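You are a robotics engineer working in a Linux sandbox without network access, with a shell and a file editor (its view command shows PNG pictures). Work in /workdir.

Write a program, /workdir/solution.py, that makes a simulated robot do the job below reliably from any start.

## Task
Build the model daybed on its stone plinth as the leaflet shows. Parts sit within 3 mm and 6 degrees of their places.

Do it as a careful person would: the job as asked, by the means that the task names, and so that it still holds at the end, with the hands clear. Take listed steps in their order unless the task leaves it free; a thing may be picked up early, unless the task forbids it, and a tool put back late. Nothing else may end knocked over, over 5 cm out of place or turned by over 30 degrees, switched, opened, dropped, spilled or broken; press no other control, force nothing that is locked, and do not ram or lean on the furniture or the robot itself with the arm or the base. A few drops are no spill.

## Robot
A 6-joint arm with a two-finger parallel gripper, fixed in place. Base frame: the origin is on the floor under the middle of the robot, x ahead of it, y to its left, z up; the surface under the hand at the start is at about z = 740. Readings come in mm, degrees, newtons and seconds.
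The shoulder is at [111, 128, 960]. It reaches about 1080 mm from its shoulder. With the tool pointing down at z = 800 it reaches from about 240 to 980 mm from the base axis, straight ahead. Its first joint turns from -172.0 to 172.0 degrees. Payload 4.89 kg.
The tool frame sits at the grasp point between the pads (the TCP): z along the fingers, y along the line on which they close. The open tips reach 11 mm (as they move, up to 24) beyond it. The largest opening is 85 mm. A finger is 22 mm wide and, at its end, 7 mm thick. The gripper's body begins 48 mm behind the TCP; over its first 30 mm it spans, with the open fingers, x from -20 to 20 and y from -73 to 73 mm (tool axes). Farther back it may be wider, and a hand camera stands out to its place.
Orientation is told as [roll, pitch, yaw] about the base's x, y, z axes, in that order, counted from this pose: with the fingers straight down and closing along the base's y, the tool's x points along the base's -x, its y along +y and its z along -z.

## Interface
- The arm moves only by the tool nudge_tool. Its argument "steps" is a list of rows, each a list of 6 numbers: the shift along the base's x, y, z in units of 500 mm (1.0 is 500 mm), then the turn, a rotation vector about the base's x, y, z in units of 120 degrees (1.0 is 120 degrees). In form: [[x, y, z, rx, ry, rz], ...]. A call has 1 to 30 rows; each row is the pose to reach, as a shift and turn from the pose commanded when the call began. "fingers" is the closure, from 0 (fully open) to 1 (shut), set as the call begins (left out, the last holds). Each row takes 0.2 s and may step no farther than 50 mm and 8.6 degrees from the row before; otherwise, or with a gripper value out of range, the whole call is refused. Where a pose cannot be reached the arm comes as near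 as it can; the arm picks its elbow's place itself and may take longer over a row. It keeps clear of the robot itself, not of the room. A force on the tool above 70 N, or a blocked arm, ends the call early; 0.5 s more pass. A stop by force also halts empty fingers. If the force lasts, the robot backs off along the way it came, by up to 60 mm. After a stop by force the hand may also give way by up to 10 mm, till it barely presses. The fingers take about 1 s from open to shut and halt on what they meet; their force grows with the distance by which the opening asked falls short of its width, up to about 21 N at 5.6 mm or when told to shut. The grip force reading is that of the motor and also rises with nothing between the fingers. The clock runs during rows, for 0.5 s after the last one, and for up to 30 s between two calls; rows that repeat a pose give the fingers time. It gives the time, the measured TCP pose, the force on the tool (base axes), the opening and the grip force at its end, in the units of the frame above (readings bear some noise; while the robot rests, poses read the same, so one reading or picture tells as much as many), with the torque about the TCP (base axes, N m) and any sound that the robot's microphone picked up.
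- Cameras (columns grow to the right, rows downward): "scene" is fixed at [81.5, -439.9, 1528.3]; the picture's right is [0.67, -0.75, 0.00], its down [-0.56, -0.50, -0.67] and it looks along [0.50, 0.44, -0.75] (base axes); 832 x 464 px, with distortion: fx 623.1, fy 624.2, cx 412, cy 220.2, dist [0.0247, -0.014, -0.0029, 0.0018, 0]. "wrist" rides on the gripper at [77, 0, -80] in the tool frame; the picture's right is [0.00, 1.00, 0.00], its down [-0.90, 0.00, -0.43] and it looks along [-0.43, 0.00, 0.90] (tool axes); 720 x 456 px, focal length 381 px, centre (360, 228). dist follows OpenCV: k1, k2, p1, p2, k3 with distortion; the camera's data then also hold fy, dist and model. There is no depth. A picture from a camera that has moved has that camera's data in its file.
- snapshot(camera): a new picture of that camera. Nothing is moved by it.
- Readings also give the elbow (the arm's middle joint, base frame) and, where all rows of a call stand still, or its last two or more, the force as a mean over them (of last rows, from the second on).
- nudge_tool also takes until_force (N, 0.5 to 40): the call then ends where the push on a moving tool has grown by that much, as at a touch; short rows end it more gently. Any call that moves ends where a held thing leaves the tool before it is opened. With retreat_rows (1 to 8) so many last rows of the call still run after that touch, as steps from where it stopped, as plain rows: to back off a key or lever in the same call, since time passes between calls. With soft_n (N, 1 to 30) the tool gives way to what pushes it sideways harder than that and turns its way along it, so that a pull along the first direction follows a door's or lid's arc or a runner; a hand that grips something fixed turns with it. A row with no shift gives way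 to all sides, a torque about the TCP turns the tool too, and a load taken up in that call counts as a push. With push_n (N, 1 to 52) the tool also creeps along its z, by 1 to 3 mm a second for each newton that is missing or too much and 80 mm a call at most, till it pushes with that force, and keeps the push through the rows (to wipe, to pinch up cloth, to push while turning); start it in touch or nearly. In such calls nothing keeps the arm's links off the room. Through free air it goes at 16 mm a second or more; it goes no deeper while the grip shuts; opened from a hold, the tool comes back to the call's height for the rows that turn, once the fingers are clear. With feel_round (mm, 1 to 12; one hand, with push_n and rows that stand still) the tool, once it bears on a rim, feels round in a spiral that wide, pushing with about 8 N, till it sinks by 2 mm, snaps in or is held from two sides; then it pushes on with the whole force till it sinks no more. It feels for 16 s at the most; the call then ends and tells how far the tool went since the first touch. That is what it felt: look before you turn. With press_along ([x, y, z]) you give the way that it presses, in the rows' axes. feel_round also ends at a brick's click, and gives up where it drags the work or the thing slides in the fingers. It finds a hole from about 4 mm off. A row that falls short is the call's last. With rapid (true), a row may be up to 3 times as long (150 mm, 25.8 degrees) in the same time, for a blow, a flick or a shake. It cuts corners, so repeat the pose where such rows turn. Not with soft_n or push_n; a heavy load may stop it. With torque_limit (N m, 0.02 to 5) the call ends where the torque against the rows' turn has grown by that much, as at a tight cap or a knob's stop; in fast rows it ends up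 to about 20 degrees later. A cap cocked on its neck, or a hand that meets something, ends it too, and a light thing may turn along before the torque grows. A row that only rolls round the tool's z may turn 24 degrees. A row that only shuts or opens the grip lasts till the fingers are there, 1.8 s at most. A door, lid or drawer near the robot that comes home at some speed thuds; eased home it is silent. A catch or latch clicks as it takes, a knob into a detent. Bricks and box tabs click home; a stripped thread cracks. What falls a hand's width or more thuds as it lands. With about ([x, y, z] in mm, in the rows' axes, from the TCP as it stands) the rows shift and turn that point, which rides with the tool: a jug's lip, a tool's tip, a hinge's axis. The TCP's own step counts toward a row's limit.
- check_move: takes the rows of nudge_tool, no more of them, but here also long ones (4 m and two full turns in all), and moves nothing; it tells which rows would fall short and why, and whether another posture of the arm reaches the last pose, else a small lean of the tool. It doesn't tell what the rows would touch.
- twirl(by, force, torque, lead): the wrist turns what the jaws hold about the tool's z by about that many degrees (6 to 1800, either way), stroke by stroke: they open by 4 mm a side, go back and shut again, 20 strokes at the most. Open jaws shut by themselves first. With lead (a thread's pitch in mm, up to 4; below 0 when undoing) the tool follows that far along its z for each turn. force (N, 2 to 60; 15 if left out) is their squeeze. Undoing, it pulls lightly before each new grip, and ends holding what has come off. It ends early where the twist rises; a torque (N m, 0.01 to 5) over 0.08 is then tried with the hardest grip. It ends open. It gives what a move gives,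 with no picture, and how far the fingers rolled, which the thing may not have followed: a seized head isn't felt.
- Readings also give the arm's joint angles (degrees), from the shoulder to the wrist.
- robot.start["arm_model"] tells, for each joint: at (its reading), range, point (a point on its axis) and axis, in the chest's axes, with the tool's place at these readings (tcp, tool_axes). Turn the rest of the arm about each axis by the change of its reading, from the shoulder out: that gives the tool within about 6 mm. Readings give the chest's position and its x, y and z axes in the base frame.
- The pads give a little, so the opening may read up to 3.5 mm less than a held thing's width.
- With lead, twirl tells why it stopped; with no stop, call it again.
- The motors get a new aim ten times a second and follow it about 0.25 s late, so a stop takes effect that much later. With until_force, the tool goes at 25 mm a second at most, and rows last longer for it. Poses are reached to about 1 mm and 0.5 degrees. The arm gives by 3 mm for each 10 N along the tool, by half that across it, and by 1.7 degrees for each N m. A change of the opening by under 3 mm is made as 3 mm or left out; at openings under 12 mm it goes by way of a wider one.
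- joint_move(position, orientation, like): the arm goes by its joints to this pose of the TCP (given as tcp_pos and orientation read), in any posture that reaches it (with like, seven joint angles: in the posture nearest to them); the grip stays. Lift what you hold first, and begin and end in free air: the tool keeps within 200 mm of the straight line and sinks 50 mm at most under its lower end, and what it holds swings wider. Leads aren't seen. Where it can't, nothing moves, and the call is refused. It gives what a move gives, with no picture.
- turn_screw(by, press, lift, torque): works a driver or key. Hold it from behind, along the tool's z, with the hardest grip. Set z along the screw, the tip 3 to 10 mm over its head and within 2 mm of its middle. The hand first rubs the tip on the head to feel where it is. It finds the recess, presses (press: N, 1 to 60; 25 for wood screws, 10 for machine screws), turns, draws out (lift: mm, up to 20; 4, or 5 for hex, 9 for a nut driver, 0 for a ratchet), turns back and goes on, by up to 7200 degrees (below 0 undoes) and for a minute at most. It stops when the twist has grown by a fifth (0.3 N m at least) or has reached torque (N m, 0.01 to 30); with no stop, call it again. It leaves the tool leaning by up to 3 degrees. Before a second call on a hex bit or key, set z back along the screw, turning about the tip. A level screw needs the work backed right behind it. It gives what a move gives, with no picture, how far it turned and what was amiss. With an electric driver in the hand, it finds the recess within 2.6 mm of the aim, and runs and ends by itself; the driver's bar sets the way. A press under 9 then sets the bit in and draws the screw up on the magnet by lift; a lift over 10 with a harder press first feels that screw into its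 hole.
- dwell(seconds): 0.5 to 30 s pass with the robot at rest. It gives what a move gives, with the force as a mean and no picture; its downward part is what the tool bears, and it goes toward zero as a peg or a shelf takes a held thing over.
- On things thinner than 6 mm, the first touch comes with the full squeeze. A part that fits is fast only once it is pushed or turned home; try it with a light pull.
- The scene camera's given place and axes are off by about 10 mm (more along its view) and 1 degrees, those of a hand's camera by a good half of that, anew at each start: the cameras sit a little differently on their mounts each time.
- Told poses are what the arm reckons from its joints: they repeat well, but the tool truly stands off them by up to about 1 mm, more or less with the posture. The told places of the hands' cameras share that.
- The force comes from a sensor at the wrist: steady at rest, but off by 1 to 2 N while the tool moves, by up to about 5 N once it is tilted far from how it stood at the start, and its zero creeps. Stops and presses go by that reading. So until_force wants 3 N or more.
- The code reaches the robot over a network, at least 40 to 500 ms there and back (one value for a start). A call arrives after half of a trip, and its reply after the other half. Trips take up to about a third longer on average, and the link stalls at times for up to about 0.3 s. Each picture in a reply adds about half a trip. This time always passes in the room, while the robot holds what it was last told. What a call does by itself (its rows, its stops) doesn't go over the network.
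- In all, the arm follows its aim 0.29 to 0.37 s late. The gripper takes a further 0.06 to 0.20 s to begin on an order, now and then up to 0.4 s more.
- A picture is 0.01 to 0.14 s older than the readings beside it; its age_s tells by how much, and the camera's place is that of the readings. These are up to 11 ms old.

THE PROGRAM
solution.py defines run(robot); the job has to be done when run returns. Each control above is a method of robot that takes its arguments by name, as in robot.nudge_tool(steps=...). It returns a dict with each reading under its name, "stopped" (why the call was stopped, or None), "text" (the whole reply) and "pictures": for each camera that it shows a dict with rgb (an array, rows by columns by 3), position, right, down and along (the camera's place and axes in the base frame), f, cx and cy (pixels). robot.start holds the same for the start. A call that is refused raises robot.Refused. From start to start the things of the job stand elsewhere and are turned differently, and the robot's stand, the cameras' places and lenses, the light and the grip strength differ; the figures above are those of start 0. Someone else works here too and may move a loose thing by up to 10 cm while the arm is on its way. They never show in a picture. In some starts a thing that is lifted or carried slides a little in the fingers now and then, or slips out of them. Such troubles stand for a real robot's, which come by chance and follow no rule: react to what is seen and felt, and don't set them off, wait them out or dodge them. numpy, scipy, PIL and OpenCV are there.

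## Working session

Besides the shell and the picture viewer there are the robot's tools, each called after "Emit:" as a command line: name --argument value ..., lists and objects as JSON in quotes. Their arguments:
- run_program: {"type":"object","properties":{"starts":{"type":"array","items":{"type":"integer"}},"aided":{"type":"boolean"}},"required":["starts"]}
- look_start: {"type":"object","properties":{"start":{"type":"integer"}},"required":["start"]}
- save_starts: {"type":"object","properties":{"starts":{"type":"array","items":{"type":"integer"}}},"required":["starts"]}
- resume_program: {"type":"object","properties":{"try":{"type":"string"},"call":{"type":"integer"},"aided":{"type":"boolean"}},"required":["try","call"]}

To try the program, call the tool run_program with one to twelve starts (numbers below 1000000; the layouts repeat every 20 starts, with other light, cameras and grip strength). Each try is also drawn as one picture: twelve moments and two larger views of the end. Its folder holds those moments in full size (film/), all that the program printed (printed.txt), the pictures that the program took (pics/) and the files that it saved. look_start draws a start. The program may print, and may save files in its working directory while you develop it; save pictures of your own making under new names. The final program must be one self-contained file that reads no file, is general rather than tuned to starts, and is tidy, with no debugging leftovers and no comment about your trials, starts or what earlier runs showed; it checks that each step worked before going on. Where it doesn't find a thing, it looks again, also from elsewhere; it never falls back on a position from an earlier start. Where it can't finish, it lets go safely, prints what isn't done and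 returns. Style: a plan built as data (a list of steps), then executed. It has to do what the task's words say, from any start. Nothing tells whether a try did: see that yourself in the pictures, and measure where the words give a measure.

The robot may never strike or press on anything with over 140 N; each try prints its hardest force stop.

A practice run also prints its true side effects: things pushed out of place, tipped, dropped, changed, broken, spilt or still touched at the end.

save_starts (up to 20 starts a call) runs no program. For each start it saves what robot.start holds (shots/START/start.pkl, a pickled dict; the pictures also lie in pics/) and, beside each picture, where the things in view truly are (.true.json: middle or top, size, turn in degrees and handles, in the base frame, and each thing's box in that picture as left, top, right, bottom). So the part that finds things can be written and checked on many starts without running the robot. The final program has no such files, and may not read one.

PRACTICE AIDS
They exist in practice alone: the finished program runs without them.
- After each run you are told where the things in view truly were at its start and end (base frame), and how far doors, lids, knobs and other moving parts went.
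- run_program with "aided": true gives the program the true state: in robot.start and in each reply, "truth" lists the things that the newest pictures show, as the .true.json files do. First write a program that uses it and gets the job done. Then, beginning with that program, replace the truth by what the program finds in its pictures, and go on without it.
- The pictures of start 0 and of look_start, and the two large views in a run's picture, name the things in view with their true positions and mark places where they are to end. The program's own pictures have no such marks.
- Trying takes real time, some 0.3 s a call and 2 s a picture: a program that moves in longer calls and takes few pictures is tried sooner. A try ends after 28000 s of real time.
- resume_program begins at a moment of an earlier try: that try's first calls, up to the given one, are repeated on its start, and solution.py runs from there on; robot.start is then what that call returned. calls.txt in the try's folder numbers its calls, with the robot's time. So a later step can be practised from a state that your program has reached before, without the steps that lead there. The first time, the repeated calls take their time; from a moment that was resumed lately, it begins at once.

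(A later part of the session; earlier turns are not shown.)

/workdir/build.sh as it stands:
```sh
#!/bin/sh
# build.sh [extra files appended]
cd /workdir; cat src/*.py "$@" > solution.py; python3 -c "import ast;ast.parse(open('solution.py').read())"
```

```bash
cd /workdir && cat src/a_head.py src/i_plan.py src/l_job.py
```

```text
"""Builds the model daybed on its plinth, step by step as the leaflet shows.

Every part has a solid model. The hand camera is calibrated on the plinth, the parts are found by
fitting their models to pictures, and each grip and path is checked against what stands around.
Lengths are in mm, angles in degrees, and a pose is a 4 x 4 matrix.
"""
import copy
import functools
import itertools
import operator
from dataclasses import dataclass, replace

import cv2
import numpy as np
from scipy import ndimage
from scipy.spatial import ConvexHull
from scipy.spatial.transform import Rotation

TABLE = 740.0
X, Y, Z = np.eye(3)
DOWN = np.diag([-1.0, 1.0, -1.0])


# ---------------------------------------------------------------- poses

def unit(v):
    v = np.asarray(v, float)
    return v / np.maximum(np.linalg.norm(v, axis=-1, keepdims=True), 1e-12)


def turn(axis, degrees):
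    return rotation(np.asarray(axis, float) * np.radians(degrees))


def rotation(vector):
    return cv2.Rodrigues(np.asarray(vector, float))[0]


def rotation_vector(R):
    return Rotation.from_matrix(R).as_rotvec()


def pose(p=(0, 0, 0), R=None):
    T = np.eye(4)
    T[:3, 3] = p
    if R is not None:
        T[:3, :3] = R
    return T


def inverse(T):
    return pose(-T[:3, :3].T @ T[:3, 3], T[:3, :3].T)


def carry(T, points):
    return points @ T[:3, :3].T + T[:3, 3]


def shifted(T, by):
    return pose(T[:3, 3] + by, T[:3, :3])


def stepped(T, step):
    """T after a shift and a turn (radians) about its own origin, both in the outer frame."""
    return pose(T[:3, 3] + step[:3], rotation(step[3:]) @ T[:3, :3])


def step_between(A, B):
    return np.r_[B[:3, 3] - A[:3, 3], rotation_vector(B[:3, :3] @ A[:3, :3].T)]


def apart(A, B):
    """Distance and angle between two poses."""
    cosine = (np.trace(B[:3, :3] @ A[:3, :3].T) - 1) / 2
    return np.linalg.norm(B[:3, 3] - A[:3, 3]), np.degrees(np.arccos(np.clip(cosine, -1, 1)))


def bearing(v):
    return np.degrees(np.arctan2(v[1], v[0]))


def heading(degrees):
    return np.array([np.cos(np.radians(degrees)), np.sin(np.radians(degrees)), 0.0])


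def wrapped(degrees):
    return (degrees + 180) % 360 - 180


def slope(v):
    """Angle between a direction and the upward one."""
    return np.degrees(np.arccos(np.clip(v[2], -1, 1)))


# ---------------------------------------------------------------- the plan

@dataclass(eq=False)
class Step:
    """One part to put in. Its place is in the plinth's frame, with y toward the daybed's back.

    It slides in over its last `depth` mm. Where the fingers can't follow it all the way, it is let
    go from one of the heights in `drops` and then pressed home. A `firm` part has no play. It counts
    as in if it comes to bear less than `slack` above its place. To pass a tall neighbour, it comes
    down by a `detour` along y. A pad is `tucked` in end first, and may then be slid `aside` along y
    till it meets the frame.
    """
    name: str
    place: tuple
    yaw: float = 0.0
    depth: float = 0.0
    drops: tuple = (0.0,)
    firm: bool = False
    slack: float = 4.5
    detour: float = 0.0
    tucked: bool = False
    aside: float = 0.0

    @property
    def kind(self):
        return KINDS[self.name]

    @property
    def seat(self):
        return pose(self.place, turn(Z, self.yaw))


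# The aprons are set outward on their pins, so that they clear one another's shoulders.
PLAN = [
    *(Step('leg', (x, y, 6), depth=10, firm=True) for x, y in PINS),
    *(Step('short apron', (x, 0, 34), yaw=90, depth=21, firm=True) for x in both(PIN_X + 0.4)),
    *(Step('long apron', (0, y, 34), depth=17, firm=True, slack=2.5) for y in both(PIN_Y + 0.6)),
    Step('seat frame', (0, 0, 56), depth=11, firm=True, slack=2.5),
    Step('yellow pad', (0, -19.3, 64), depth=4, slack=1.5, tucked=True, aside=-2.0),
    Step('red pad', (0, 18.6, 64), depth=12, drops=(5.8,), slack=1.5, tucked=True),
    *(Step('bolster', (x, 0, 76), yaw=90, slack=9) for x in both(86)),
    Step('low table', (0, 0, 76), yaw=90, slack=9),
    *(Step('cushion', (x, 0, 76), slack=9) for x in both(50)),
    Step('backrest', (0, 47, 58), depth=10, firm=True, slack=6),
    *(Step('armrest', (x, -5, 58), yaw=90, depth=10, drops=(0, 5.5), firm=True, slack=3, detour=-4)
      for x in both(106)),
]

# Looks at the plinth that calibrate the camera: turn from its bearing, elevation, distance.
CALIBRATION = [(-100, 65, 270), (-60, 85, 250), (0, 50, 290), (20, 88, 240), (90, 60, 270), (120, 85, 250)]
# Sets of close looks at a point, used in turn: turn from its bearing, elevation.
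CLOSE_LOOKS = [((-70, 76), (0, 86), (70, 76), (0, 58)), ((-100, 70), (-35, 60), (35, 86), (95, 66)),
               ((-60, 62), (-20, 86), (40, 60), (110, 76))]
# Places on the bench to look at in a survey, with the elevation to look from.
SURVEY = ([(x, -370, 85) for x in range(-330, 331, 165)] + [(x, -220, 85) for x in range(330, -331, -165)]
          + [(-330, 60, 75)] + [(x, -70, 85) for x in range(-330, 331, 165)] + [(330, 60, 75)])


class Builder:
    """Works through the plan, and deals with what goes wrong."""

    def __init__(self, robot):
        self.arm = Arm(robot)
        self.eyes = Eyes(self.arm)
        self.hands, self.room, self.cleared = Hands(self.eyes), self.eyes.room, set()

    def persist(self, act, *arguments):
        """Repeats an act till it says that it is done."""
        trouble = None
        for _ in range(TRIES):
            try:
                if trouble:
                    self.recover(trouble)
                trouble = None
                if act(*arguments) is not False:
                    return
            except (Trouble, self.arm.robot.Refused, ValueError, LookupError) as caught:
                print('Trying again:', caught)
                if not isinstance(caught, Trouble): log('  !CRASH', __import__('traceback').format_exc())  #DBG
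                trouble = caught
        raise Trouble(trouble or 'a part cannot be brought into a good position')

    def recover(self, trouble):
        held = self.hands.move
        self.put_back()
        if held:
            self.eyes.look_again(held.thing.middle)
        if isinstance(trouble, Moved):
            if trouble.point is None:
                self.eyes.find_model()
            else:
                self.eyes.look_again(trouble.point, trouble.suspect)

    def put_back(self):
        hands = self.hands
        if hands.move:
            hands.rise(30)
            hands.set_down(hands.source @ hands.hold, hands.move.take_gap)

    def mount(self, step):
        """One go at a step. False if it only made ready for the next go."""
        room, kin = self.room, self.arm.kin
        if not room.open_steps([step]):
            return True
        self.eyes.hunt(step.kind)
        goals, move = step.kind.twins(room.seat_of(step)), None
        inside = [thing for thing in room.loose() if near_by(step.kind.solid, goals[0], [thing.placed], 1)]
        for thing in inside:
            if thing.kind is step.kind and (room.in_place(step, thing.pose) or room.engaged(step, thing.pose)):
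                thing.pose, thing.built = step.kind.nearest(goals[0], thing.pose), step
                return True
        if len(inside) > sum(thing.kind is step.kind for thing in inside[:1]) and self.park(self.parkings(inside)):
            return False
        things = room.loose(step.kind)
        things = [thing for thing in things if thing in inside] or list(filter(room.on_plinth, things)) or things
        if not things:
            raise Trouble(f'no {step.name} is to be seen')
        if not step.depth and room.in_place(step, things[0].pose, 6):
            goals = [shifted(goal, (goal - things[0].pose)[:3, 3] * (0.5, 0.5, 0)) for goal in goals]
        for thing in things:
            move = plan_move(kin, room, thing, goals, step.drops, limit=move.cost if move else np.inf) or move
        log('STEP', step.name, step.place, move and describe(move))  #DBG
        if (move is None or move.cost > 1.5 + 0.4 * move.drop) and self.shove_clear(step, things, goals, move):
            return False
        if move is None:
            if not self.park(self.remedies(step, things, goals)):
                raise Moved(f'there is no way to take the {step.name}', things[0].middle)
            return False
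        self.hands.take(move)
        self.hands.put_in(step)
        self.inspect(move.thing)
        return bool(move.thing.built)

    def shove_clear(self, step, things, goals, move):
        """Pushes a part into the clear, if it can then be taken much better."""
        room, kin = self.room, self.arm.kin
        for thing in [move.thing] if move else things:
            shove = plan_shove(kin, room, thing)
            if shove and plan_move(kin, room, Thing(thing.kind, shove[2]), goals, step.drops, [thing],
                                   move.cost - 1 if move else np.inf):
                log('  shove')  #DBG
                self.hands.shove(thing, *shove)
                return True
        return False

    def parkings(self, things):
        """Moves that put one of some things aside, the better first."""
        for planner in (plan_parking, plan_rescue):
            moves = [planner(self.arm.kin, self.room, thing) for thing in things]
            yield from sorted(filter(None, moves), key=lambda move: move.cost)

    def remedies(self, step, things, goals):
        """Moves that might help a step on: one of its own parts laid better, or another put out of the way."""
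        room, kin, later = self.room, self.arm.kin, PLAN[PLAN.index(step) + 1:]
        places = [thing.placed for thing in things] + [(step.kind.solid, goals[0])]
        others = [other for other in room.things if other not in things and other.built in (None, *later)
                  and near_by(*other.placed, places, 70)]
        ideal = [Thing(step.kind, T) for T in room.free_places(things[0], np.eye(3), 2)[::5]]
        if any(plan_move(kin, room, thing, goals, step.drops, things) for thing in ideal):
            yield from self.parkings(things)
        yield from self.parkings([other for other in others
                                  if any(plan_move(kin, room, thing, goals, step.drops, [other]) for thing in things)])
        yield from self.parkings([other for other in others if any(
            plan_parking(kin, room, thing, [other]) and not plan_parking(kin, room, thing) for thing in things)])
        for other in sorted(others, key=lambda other: -later.index(other.built) if other.built else -len(later)):
            if (step, other) not in self.cleared:
                self.cleared.add((step, other))
                yield from self.parkings([other])

    def park(self, moves):
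        """Does the first of some moves that put a thing aside. False if there is none."""
        move = next(moves, None)
        if move:
            log('  park', move.thing.kind.name, describe(move))  #DBG
            self.hands.take(move)
            self.hands.set_down(shifted(move.goal, move.drop * Z), move.leave_gap)
            self.eyes.look_again(move.thing.middle)
        return bool(move)

    def inspect(self, thing):
        """Checks that a part that was let go lies in its place; in doubt it is looked at from all sides."""
        room, group, views = self.room, alone(thing.kind.solid), [self.arm.look()]
        self.eyes.sight_model(views)
        others = near_by(*thing.placed, room.solids(thing))
        T, score = refit(group, [thing.pose], views, SEATED, others)
        log('    inspect', step_between(thing.pose, T) * (1, 1, 1, 57, 57, 57), likeness(group, thing.pose, views, others), score)  #DBG
        if score < (FAINT if thing.kind.rail else LIKELY) or not room.in_place(thing.built, T):
            self.eyes.look_again(thing.middle, thing)
        elif score > SURE:
            thing.pose = T

    def advance(self):
        """Does the first step that is open; with none left, looks the model over. True if all is well."""
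        steps = self.room.open_steps(PLAN)
        if steps:
            self.persist(self.mount, steps[0])
            return False
        self.persist(self.eyes.look_again, self.room.plinth[:3, 3])
        return not self.room.open_steps(PLAN)

    def build(self):
        try:
            for act in (self.eyes.find_plinth, self.eyes.find_bench, self.eyes.survey):
                self.persist(act)
            if not any(self.advance() for _ in range(len(PLAN) + TRIES)):
                raise Trouble('parts keep leaving their places')
        except Trouble as trouble:
            self.give_up(trouble)
        self.hands.rise(HOVER)

    def give_up(self, trouble):
        """Lets go safely and tells what is left to do."""
        try:
            self.put_back()
        except (Trouble, self.arm.robot.Refused):
            self.hands.lay_down()
        print(f'Giving up: {trouble}. Not put in:', ', '.join(step.name for step in self.room.open_steps(PLAN)))


def run(robot):
    Builder(robot).build()
```

```bash
cd /workdir && cat src/k_hands.py src/j_eyes.py
```

```text
class Hands:
    """Takes things, puts them in and pushes them, checking each act."""

    def __init__(self, eyes):
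        self.eyes, self.arm, self.room = eyes, eyes.arm, eyes.room
        self.move, self.source, self.clearness = None, None, 0.0
        self.hold, self.seen = None, None

    def rise(self, height, opening=None, way=Z):
        arm = self.arm
        start = shifted(arm.aim, min(height, 14) * way)
        return arm.follow(straight(arm.aim, start, 7) + straight(start, shifted(arm.aim, height * way), 30), opening)

    def trim(self, wanted):
        """Takes out what the joints' friction left of a move, arriving from above."""
        arm = self.arm
        aim = stepped(arm.aim, step_between(arm.pose, wanted))
        arm.follow(straight(arm.aim, shifted(aim, 3 * Z)) + [aim, aim])

    def lower(self, target, free, force=5.0):
        """Goes down to a pose, feeling its way for the last bit. Returns how far short it ends."""
        arm, way = self.arm, way_out(target)
        above = shifted(target, min(free, (arm.pose - target)[:3, 3] @ way) * way)
        if apart(arm.pose, above)[0] > 1 and not arm.line(above, 25, rest=1):
            raise Moved('the hand was stopped on its way down', target[:3, 3])
        if np.linalg.norm(np.cross((above - arm.pose)[:3, 3], way)) > 0.9:
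            self.trim(above)
        return self.press(target, force)

    def press(self, target, force):
        """Goes on down as far as a pose, or till it bears. Returns how far short that is, with the arm's give."""
        arm, way = self.arm, way_out(target)
        before = arm.force
        arm.line(shifted(arm.aim, (target - arm.pose)[:3, 3] @ way * way), 3.0, until_force=force)
        return (arm.pose - target)[:3, 3] @ way + GIVE * max((arm.force - before) @ way - 1.5, 0)

    def confirm(self, thing):
        """Checks from above that a thing is where it was believed to be, and refines its pose."""
        room, kind, views = self.room, thing.kind, [self.arm.look()]
        others = near_by(*thing.placed, room.solids(thing))
        starts = [thing.pose] if kind.rail else kind.flips(thing.pose)
        T, score = refit(alone(kind.solid), starts, views, SLIDING, others)
        distance, angle = apart(T, thing.pose)
        log('    confirm', step_between(thing.pose, T)[:3], angle, score)  #DBG
        if score < room.least_likeness(thing):
            raise Moved(f'the {kind.name} is not where it was', thing.middle)
        thing.pose = T
        if distance > 3 or angle > 5:
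            raise Trouble(f'the {kind.name} lies a little differently')

    def take(self, move):
        arm, thing, grip = self.arm, move.thing, move.grip
        way = way_out(thing.pose @ grip.tool)
        self.eyes.travel(shifted(thing.pose @ grip.tool, HOVER * way), move.take_gap)
        self.confirm(thing)
        target = thing.pose @ grip.tool
        tips = (carry(target, hand_skin(move.take_gap)) @ way).min()
        short = self.lower(target, (carry(thing.pose, thing.kind.solid.corners) @ way).max() - tips + 5)
        if short > 3:
            self.rise(HOVER, way=way)
            raise Moved(f'the fingers met something over the {thing.kind.name}', thing.middle)
        if arm.reply['stopped']:
            arm.line(shifted(arm.aim, 1.5 * way))
        arm.follow([arm.aim] * 2, 0)
        error = step_between(np.eye(4), inverse(arm.pose) @ target)
        log('    took', 'short', short, 'error', error[:3], 'gap', arm.gap, 'force', arm.force)  #DBG
        self.move, self.source, thing.built = move, arm.pose, None
        self.hold = self.seen = stepped(np.eye(4), error * (1, 0, 1, 0, 1, 0)) @ inverse(grip.tool)
        self.check_hold()
        self.rise(HOVER)
        self.check_hold()
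        self.clearness = 0.6
        self.clearness = self.sight_held(arm.look(), 0.0)

    def check_hold(self):
        arm, move = self.arm, self.move
        if not move.grip.holds(arm.gap):
            thing, self.move = move.thing, None
            thing.pose = arm.pose @ self.hold
            point = thing.middle
            log('  !lost', thing.kind.name, point, 'goal', move.goal[:3, 3], 'gap', arm.gap)  #DBG
            if np.linalg.norm((thing.pose - move.goal)[:2, 3]) < 15:
                thing.pose = move.goal
            else:
                self.room.things.remove(thing)
            if apart(arm.pose, self.source)[0] < 5:
                move.grip.cost += 1
                arm.follow([arm.aim] * 2, move.take_gap)
            self.rise(HOVER, move.take_gap, way_out(arm.pose))
            raise Moved(f'the {thing.kind.name} is not in the fingers', point)

    def sight_held(self, view, doubt=0.06):
        """Measures how the held thing sits between the pads.

        It may sink and tip there at any time. As the background can mislead, a change has to fit the
        better the greater it is, and any other shift is only believed if it fits better by the `doubt`.
        Of a rail held by its faces, the pose `seen` goes into the `hold` only as far as it is clearly tipped.
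        """
        thing, grip, kind = self.move.thing, self.move.grip, self.move.thing.kind
        thing.pose = view.tool @ self.hold
        if kind.soft or grip.edgy:
            return 0.0
        view, closing, doubt = view.crowded(), view.tool[:3, 1], doubt + kind.doubt
        level = unit(np.cross(closing, -Z))
        tips = pose(carry(view.tool, tip_reach(grip.width) * Z), np.array([level, closing, np.cross(level, closing)]).T)
        group = [(kind.solid, inverse(tips) @ view.tool @ self.seen)]
        others = near_by(BODY, view.tool, self.room.solids(thing), 60)
        axes = np.kron(np.eye(2), tips[:3, :3])
        sinking, shifting = (axes @ stiffness(*spread) @ axes.T for spread in (
            ((0.03, 0.03, 2), (0.02, 3, 0.02)), ((1.5, 0.5, 1.5), (0.4, 3, 0.4))))
        before = likeness(group, tips, [view], others)
        T, score = refit(group, [tips], [view], sinking, others)
        if score < self.clearness - 0.15:
            starts = [tips @ pose(sunk * Z, turn(Y, tipped)) for sunk in (0, 3, 7) for tipped in (0, -6, 6, -15, 15)]
            T, score = refit(group, starts, [view], sinking, others)
        starts = [T @ pose(by * X) for by in ((0, -4, 4, -8, 8) if kind.solid.radius > 50 else (0,))]
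        other, other_score = refit(group, starts, [view], shifting, others)
        if other_score > score + doubt:
            T, score = other, other_score
        log('    held', step_between(np.eye(4), inverse(tips) @ T) * (1, 1, 1, 57, 57, 57), before, score, other_score)  #DBG
        if score > max(before + doubt / 4 + 0.015 * max(sum(apart(tips, T)) - 2, 0), LIKELY):
            self.seen = inverse(view.tool) @ T @ group[0][1]
        if not kind.rail or grip.width > 10:
            self.hold = self.seen
        elif apart(self.hold, self.seen)[1] > 3:
            pivot = pose(tip_reach(grip.width) * Z)
            self.hold = pivot @ pose(R=(self.seen @ inverse(self.hold))[:3, :3]) @ inverse(pivot) @ self.hold
        thing.pose = view.tool @ self.hold
        return max(score, before)

    def carry_to(self, goal):
        """Brings the held thing to a pose."""
        try:
            self.eyes.travel(goal @ inverse(self.hold), load=(self.move.thing, self.hold))
        finally:
            self.check_hold()

    def let_go(self, opening, height=HOVER):
        arm, thing = self.arm, self.move.thing
        thing.pose, self.move = arm.pose @ self.hold, None
        arm.follow([arm.aim] * 2, opening)
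        self.rise(height, way=way_out(arm.pose))

    def set_down(self, goal, opening):
        """Stands the held thing on what is under this pose."""
        way = way_out(goal @ inverse(self.hold))
        self.carry_to(shifted(goal, HOVER * way))
        self.sight_held(self.arm.look())
        self.lower(shifted(goal @ inverse(self.hold), -2 * way), 20, force=4.0)
        log('    set down', (self.arm.pose @ self.hold - goal)[:3, 3], self.arm.force)  #DBG
        self.let_go(opening)

    def lay_down(self):
        """Lowers the held thing on to whatever is straight under it, and lets go."""
        if self.move:
            self.press(shifted(self.arm.pose, (TABLE - self.arm.pose[2, 3]) * Z), 4.0)
            self.let_go(self.move.take_gap)

    def line_up(self, seat, height, tolerance):
        """Brings the held thing to a height over its seat, by what the camera shows of both."""
        arm, thing = self.arm, self.move.thing
        corners = thing.kind.solid.corners
        for _ in range(4):
            view = arm.look()
            thing.pose = view.tool @ self.hold
            if not thing.kind.rail:
                self.sight_held(view)
            if not self.eyes.sight_model([view], thing):
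                raise Moved('the plinth is not where it was', None)
            wanted = shifted(self.room.plinth @ seat, height * Z)
            miss = (carry(wanted, corners) - carry(arm.pose @ self.hold, corners))[corners[:, 2] < 18]
            log('    miss', np.abs(miss).max(0))  #DBG
            if np.linalg.norm(miss[:, :2], axis=1).max() < tolerance:
                break
            if apart(wanted @ inverse(self.hold), self.move.goal @ self.move.grip.tool)[1] > 20:
                raise Trouble(f'the {thing.kind.name} has turned too far in the fingers')
            self.trim(wanted @ inverse(self.hold))
            self.check_hold()

    def approach(self, step, seat):
        """Brings the held thing over its seat. A rail is first looked at beside the model, against the table."""
        room, thing, seat = self.room, self.move.thing, shifted(seat, step.detour * Y)
        goal = room.plinth @ seat
        clear = -room.close_up(goal[:3, 3], thing).headroom([goal], thing.kind.solid.skin(3.0), 6)[0]
        high = max(clear + 14, step.depth + 14, 24)
        if thing.kind.rail:
            self.carry_to(shifted(goal, high * Z + 35 * np.sign(seat[:3, 3] @ seat[:3, 1]) * goal[:3, 1]))
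            self.sight_held(self.arm.look())
        self.carry_to(shifted(goal, high * Z))
        self.line_up(seat, high, 2.0)

    def try_seat(self, step, seat, beyond, nudge):
        """One go at lowering the held thing to a pose, or a little beyond it. Returns how far short it ends."""
        arm, room = self.arm, self.room
        low = max(step.depth + 4 + 3 * step.kind.rail - (seat[2, 3] - step.place[2]), 4)
        above = room.plinth @ shifted(seat, (0, step.detour, low)) @ inverse(self.hold)
        arm.line(above, 4.0, rest=1, until_force=6)
        self.check_hold()
        if arm.pose[2, 3] > above[2, 3] + 2:
            log('    in: blocked', arm.pose[2, 3] - above[2, 3])  #DBG
            return low + arm.pose[2, 3] - above[2, 3]
        self.line_up(seat, low, 0.6 if step.depth else 1.0)
        if nudge.any():
            arm.line(shifted(arm.aim, nudge))
        target = shifted(room.plinth @ seat @ inverse(self.hold), -beyond * Z)
        short = self.press(target, 9.0 if step.firm else 4.0) - beyond
        log('    in', 'short', short, 'force', arm.force, 'at', step_between(room.plinth @ seat, arm.pose @ self.hold) * (1, 1, 1, 57, 57, 57))  #DBG
        self.check_hold()
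        return short

    def enter(self, step, seat, beyond):
        """Lowers the held thing to a pose in the plinth's frame, feeling for the way in if it must."""
        for attempt in range(6 if step.depth else 2):
            short = self.try_seat(step, seat, beyond, (attempt > 1) * heading(90 * attempt))
            if short < step.slack:
                return short
            self.rise(max(step.depth + 8 - self.move.drop - short, 8))
            if not step.kind.rail:
                self.sight_held(self.arm.look())
            elif attempt % 2:
                self.approach(step, shifted(seat, -self.move.drop * Z))
        raise Moved(f'the {step.name} does not go in', self.move.goal[:3, 3])

    def slide(self, way):
        """Moves the held thing along till it meets something."""
        self.arm.line(shifted(self.arm.aim, way), 0.8, until_force=3.5)
        log('    slid', (inverse(self.room.plinth) @ self.arm.pose @ self.hold)[:3, 3], self.arm.force, bool(self.arm.reply['stopped']))  #DBG
        self.check_hold()

    def tuck_in(self, step, seat):
        """Dips the held pad's far end into the frame and up against it, so that the other end clears the rim.

        Returns that other end, in the pad's frame.
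        """
        arm, half = self.arm, step.kind.solid.high[0]
        held_at = inverse(self.hold)[0, 3]
        lead = -np.copysign(1, held_at)
        end = pose(lead * half * X)
        tipped = end @ pose(R=turn(Y, lead * np.degrees(4.8 / (half + abs(held_at))))) @ inverse(end)
        self.enter(step, shifted(seat @ pose((-2.5 * lead, 0, 1)) @ tipped, -step.aside * Y), 0.0)
        self.slide(4.5 * lead * (self.room.plinth @ seat)[:3, 0])
        if step.aside:
            arm.line(arm.aim @ self.hold @ inverse(tipped) @ inverse(self.hold), 2.0, rest=1, until_force=5)
            self.slide(1.6 * step.aside * self.room.plinth[:3, 1])
        return -lead * (half - 14) * X

    def put_in(self, step):
        """Lowers the held thing into its seat and lets go."""
        room, move = self.room, self.move
        thing, seat = move.thing, inverse(room.plinth) @ move.goal
        self.approach(step, seat)
        spot = np.zeros(3) if step.kind.rail else carry(inverse(self.hold), tip_reach(12) * Z)
        if step.tucked:
            spot = self.tuck_in(step, seat)
        elif self.enter(step, shifted(seat, move.drop * Z), 0.0 if move.drop else 3.0) < 1.5 and not step.kind.rail:
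            spot = None
        unsure = spot is not None and step.depth
        self.let_go(move.leave_gap, 25 if unsure else HOVER)
        thing.pose, thing.built = room.plinth @ seat, step
        if unsure and self.press_home(thing, carry(thing.pose, spot)) > 3:
            raise Moved(f'the {step.name} stands proud', thing.middle, thing)

    def press_home(self, thing, spot):
        """Presses on a part with the shut finger tips. Returns how much too high it stands there."""
        tool = shifted(self.arm.aim, spot - carry(self.arm.aim, tip_reach(12) * Z))
        top = around(spot, 6, 1.0).relief([thing.placed]).max()
        tool = shifted(tool, (top - carry(tool, hand_skin(0))[:, 2].min()) * Z)
        self.arm.line(shifted(tool, 20 * Z), rest=5, opening=0)
        short = self.lower(shifted(tool, -3 * Z), 12, force=7.0) - 3
        log('    pressed', short, self.arm.force)  #DBG
        self.rise(HOVER)
        return short

    def shove(self, thing, start, end, there):
        arm = self.arm
        offset = inverse(thing.pose) @ start
        self.eyes.travel(shifted(start, HOVER * Z), 70)
        way = (end - start)[:3, 3]
        if self.lower(thing.pose @ offset, 22, force=4.0) < 2.5:
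            arm.line(shifted(arm.aim, way), 5.0, until_force=10)
            arm.line(shifted(arm.aim, -4 * unit(way)))
            thing.pose = there
        self.rise(HOVER)
        self.eyes.look_again(thing.middle)


# ---------------------------------------------------------------- doing the job

TRIES = 16
UNSEEN = Solid([box((-300, 1300), (-1200, 900), (TABLE, TABLE + 70), colour=PLAIN)]), np.eye(4)


class Moved(Trouble):
    """Something near a point, perhaps a built part that is now suspect, is not where it was believed to be."""

    def __init__(self, text, point, suspect=None):
        super().__init__(text)
        self.point, self.suspect = point, suspect


class Eyes:
    """Takes the hand to where it can see, and keeps the room up to date."""

    def __init__(self, arm):
        self.arm, self.room, self.surveys = arm, Room(None), 0
        self.directions, self.hunches = itertools.cycle(CLOSE_LOOKS), []
        self.room.clutter = [UNSEEN]

    def travel(self, goal, opening=None, load=None):
        """Goes over to a pose. The load is a held thing and its pose in the tool frame."""
        if not self.try_travel(goal, opening, load):
            raise Trouble('there is no clear way')

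    def try_travel(self, goal, opening, load=None):
        arm, room = self.arm, self.room
        body = [hand_skin(round(gap), 6.0) for gap in (arm.gap, arm.gap if opening is None else opening)]
        if load:
            body.append(carry(load[1], load[0].kind.solid.skin(6.0)))
        chart, body = room.chart(*(load or ())[:1]), np.vstack(body).astype(np.float32)
        hub = 520 * heading(bearing((goal if room.plinth is None else room.plinth)[:3, 3]))
        path = route(arm, chart, goal, body, hub)
        if path is None:
            return False
        if not arm.follow(path + [goal], opening):
            log('  !travel', step_between(goal, arm.pose), arm.force, arm.reply['text'][:300])  #DBG
            raise Trouble('the arm was stopped on its way')
        arm.aim = arm.pose
        return True

    def look_at(self, point, distance, azimuth, elevation):
        """A view of a point, from about that direction; None if the hand can't get there."""
        arm, chart = self.arm, self.room.chart()
        outward = bearing(point)
        for farther, lower, swing in itertools.product((0, 50, 110), (0, 8, 16, 26), (0, 0.5, 1)):
            T = aimed(point, distance + farther, azimuth + swing * wrapped(outward - azimuth), elevation - lower)
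            if (arm.kin.reaches(T[None], chart)[0] and chart.headroom([T], hand_skin(85, 6.0), 16)[0] > 16
                    and self.try_travel(T, 85)):
                return arm.look()
        return None

    def look_round(self, point, distance, directions):
        views = [self.look_at(point, distance, bearing(point) + turned, elevation) for turned, elevation in directions]
        return [view for view in views if view]

    def spot_plinth_from(self, lookouts):
        """The plinth's rough pose, from the first of some lookouts that shows it whole."""
        for point in lookouts:
            for distance in (450, 380, 420):
                view = self.look_at(point, distance, bearing(point), 82)
                plinth, whole = spot_plinth(view) if view else (None, False)
                if plinth is None:
                    break
                point = plinth[:3, 3]
                if whole and distance != 450:
                    return plinth, view
        raise Trouble('the plinth is not to be seen')

    def find_plinth(self):
        """Finds the plinth where the scene camera is aimed, and calibrates the hand camera on it."""
        scene = self.arm.robot.start['pictures']['scene']
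        aim = scene['position'] + scene['along'] * (TABLE - scene['position'][2]) / scene['along'][2]
        aim = aim - 80 * heading(bearing(aim))
        plinth, view = self.spot_plinth_from([turn(Z, swing) @ aim for swing in (0, -20, 10, -40)])
        top = plinth[:3, 3] + 16 * Z
        views = [view] + [self.look_at(top, distance, bearing(top) + turned, elevation)
                          for turned, elevation, distance in CALIBRATION]
        views = [view for view in views if view]
        self.arm.camera.seat = np.eye(4)
        plinth, misfit = calibrate(self.arm.camera, views, plinth, (20, 14, 10, 8, 4, 3, 2, 2))
        log('plinth', plinth[:3, 3], bearing(plinth[:3, 0]), 'misfit', misfit, 'seat', self.arm.camera.seat[:3, 3])  #DBG
        if misfit > 0.6:
            raise Trouble('the pictures of the plinth disagree')
        self.room.plinth = by_veins(pose(plinth[:3, 3], turn(Z, bearing(plinth[:3, 0]))), views)

    def find_bench(self):
        """Finds the bench's holders by the rails that stand in them."""
        room, views = self.room, []
        centre = room.plinth[:3, 3]
        for swings, ahead in (((-40, 0, 30), 230), ((-75, -20, 15), 160)):
            for swing in swings:
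                azimuth = bearing(centre) + swing
                views.append(self.look_at(centre + ahead * heading(azimuth), 400, azimuth, 64))
            views = [view for view in views if view]
            room.bench = locate_bench(views, centre)
            if room.bench is not None:
                break
        else:
            raise Trouble('the holders are not to be seen')
        room.holders = [(solid, room.bench) for solid in HOLDERS]
        room.clutter = [UNSEEN, (WALLS, room.bench), (OTHER_KIT, room.bench), (LEAFLET, room.bench @ pose((0, 40, 0)))]

    def survey(self):
        """Looks over the whole bench for the loose parts, each time from other angles."""
        room = self.room
        turned, lower = ((0, 0), (35, 12), (-35, 12))[self.surveys % 3]
        self.surveys += 1
        azimuth = bearing(room.bench[:3, 1]) + turned
        views = [self.look_at(carry(room.bench, np.array([x, y, 0])), 380, azimuth, elevation - lower)
                 for x, y, elevation in SURVEY]
        views = [view for view in views if view]
        group = [(solid, np.eye(4)) for solid in HOLDERS]
        room.bench = fit(group, room.bench, views, SLIDING, FINE)
        room.holders = [(solid, room.bench) for solid in HOLDERS]
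        leaflets = find_leaflets(views, room.bench) or [c for c in room.clutter if c[0] is LEAFLET]
        room.clutter = [(WALLS, room.bench), (OTHER_KIT, room.bench), *leaflets]
        corners = carry(room.bench, BENCH)
        self.take_stock(views, Grid(corners.min(0), corners.max(0), 3.0))

    def look_again(self, point, suspect=None):
        """Looks closely round a point where things may not be as believed."""
        room = self.room
        point = np.array([*point[:2], min(around(point, 20, 4.0).relief(room.solids()).mean() + 10, TABLE + 80)])
        views = self.look_round(point, 300, next(self.directions))
        if np.linalg.norm(point - room.plinth[:3, 3]) < 170:
            self.sight_model(views)
        self.take_stock(views, around(point, 210, 3.0), suspect)

    def hunt(self, kind):
        """Looks farther afield while a part of a kind is missing. In the end a faint trace on the model will do."""
        room, self.hunches = self.room, []
        if room.missing(kind):
            self.look_again(room.plinth[:3, 3])
        if room.missing(kind):
            self.survey()
        hunches = [hunch for hunch in self.hunches if hunch[0].kind is kind]
        if room.missing(kind) and hunches:
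            room.things.append(max(hunches, key=rating)[0])

    def check(self, thing, views, tolerance):
        """Corrects by some views what is believed of a thing. It takes good grounds to count a built one as loose."""
        room, kind = self.room, thing.kind
        solids = near_by(*thing.placed, room.solids(thing))
        T, score = pin_down(kind, kind.flips(thing.pose), views, solids, thorough=not thing.built)
        log('  check', kind.name, thing.middle, step_between(thing.pose, T) * (1, 1, 1, 57, 57, 57), score)  #DBG
        if thing.built:
            seat = kind.nearest(room.seat_of(thing.built), thing.pose)
            seated = likeness(alone(kind.solid), seat, best_views(kind.solid, seat, views), solids)
            log('    seated', seated, step_between(seat, T) * (1, 1, 1, 57, 57, 57))  #DBG
            if room.in_place(thing.built, T, tolerance) and score > FAINT:
                thing.pose = T if score > SURE else thing.pose
                return
            if seated > max(score - 0.12, FAINT) or (score > FAINT and room.engaged(thing.built, T)):
                return
            thing.built = None
        thing.pose = room.settled(kind, T)
        if score < room.least_likeness(thing):
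            room.things.remove(thing)

    def take_stock(self, views, grid, suspect=None):
        """Checks the movable things in a patch against views, the built ones last, and looks for missing ones."""
        room = self.room
        points = grid.points(*np.indices(grid.shape))
        built = [thing for thing in room.things if thing.built and (thing is suspect or not thing.built.depth)]
        for things in (room.loose(), built):
            count = len(room.things)
            for thing in things:
                inside = ((thing.middle > points[0, 0]) & (thing.middle < points[-1, -1]))[:2].all()
                if inside and len(best_views(*thing.placed, views)) >= 3:
                    self.check(thing, views, 2.0 if thing is suspect else 3.2)
            if things is not built or len(room.things) < count:
                self.find_missing(views, grid)
        log('  missing', [kind.name for kind in KINDS.values() if room.missing(kind)])  #DBG

    def find_missing(self, views, grid):
        """Searches a patch of the table by colour, and then the model by edges."""
        room = self.room
        hull = Hull(views, [thing.placed for thing in room.things] + [(OTHER_KIT, room.bench)])
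        allowed = grid.relief(room.clutter) < TABLE + 5
        for kind in filter(room.missing, KINDS.values()):
            for T, score in search(kind, room.missing(kind), hull, grid, allowed, room.solids()):
                room.things.append(Thing(kind, room.settled(kind, T)))
                hull.explain(kind.solid, T)
                log('  found', kind.name, room.things[-1].middle, round(bearing(T[:3, 0])), 'tilt', round(slope(T[:3, 2])), score)  #DBG
        views = best_views(PLINTH, room.plinth, views, 4)
        for kind in filter(room.missing, KINDS.values()) if len(views) > 2 else ():
            known = [(PLINTH, room.plinth)] + [thing.placed for thing in room.things if room.on_plinth(thing)]
            T, score = comb(kind, views, known, room.plinth)
            log('  combed', kind.name, carry(T, kind.solid.middle), round(bearing(T[:3, 0])), 'tilt', round(slope(T[:3, 2])), score)  #DBG
            if score > TRACED:
                room.things.append(Thing(kind, T))
            elif score > HINTED:
                self.hunches.append((Thing(kind, T), score))

    def sight_model(self, views, held=None, reaches=()):
        """Brings the plinth, with all that is built on it, to where the views show it."""
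        room = self.room
        firm = [thing for thing in room.things if thing.built and thing.built.firm]
        group = alone(PLINTH) + [(thing.kind.solid, inverse(room.plinth) @ thing.pose) for thing in firm]
        others = near_by(PLINTH, room.plinth, [t.placed for t in room.things if t not in firm and t is not held], 70)
        others += [held.placed] if held else []
        T, score = refit(group, [fit(group, room.plinth, views, SLIDING, reaches, others)], views, SLIDING, others)
        log('    model', step_between(room.plinth, T)[:3], apart(room.plinth, T)[1], score)  #DBG
        if score < 0.3:
            return False
        room.move_model(T)
        return True

    def find_model(self):
        """Finds the plinth anew, after it was moved."""
        room = self.room
        centre = room.plinth[:3, 3]
        views = self.look_round(centre, 380, ((-40, 80), (40, 80)))
        if not self.sight_model(views):
            plinth, _ = self.spot_plinth_from([centre, turn(Z, -15) @ centre])
            room.move_model(min((plinth, plinth @ pose(R=turn(Z, 180))), key=lambda T: apart(T, room.plinth)[1]))
            views = self.look_round(plinth[:3, 3], 300, ((-40, 80), (40, 80)))
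            if not self.sight_model(views, reaches=(20, 14, 10)):
                raise Trouble('the plinth is not to be seen')
```

```bash
cd /workdir && ./build.sh w/dbg.py && wc -l solution.py && for r in runs/032_*; do echo $r; grep -c . $r/log.txt; cat $r/printed.txt | head -12; done
```

```text
2481 solution.py
runs/032_start105
364
runs/032_start111
381
runs/032_start119
365
Trying again: the long apron is not where it was
Trying again: the low table is not in the fingers
runs/032_start120
394
Trying again: the seat frame is not in the fingers
runs/032_start121
395
Trying again: the low table is not in the fingers
runs/032_start122
493
Trying again: the leg is not in the fingers
Trying again: the short apron is not in the fingers
Trying again: the short apron is not in the fingers
runs/032_start123
356
runs/032_start124
371
Trying again: the red pad is not in the fingers
```

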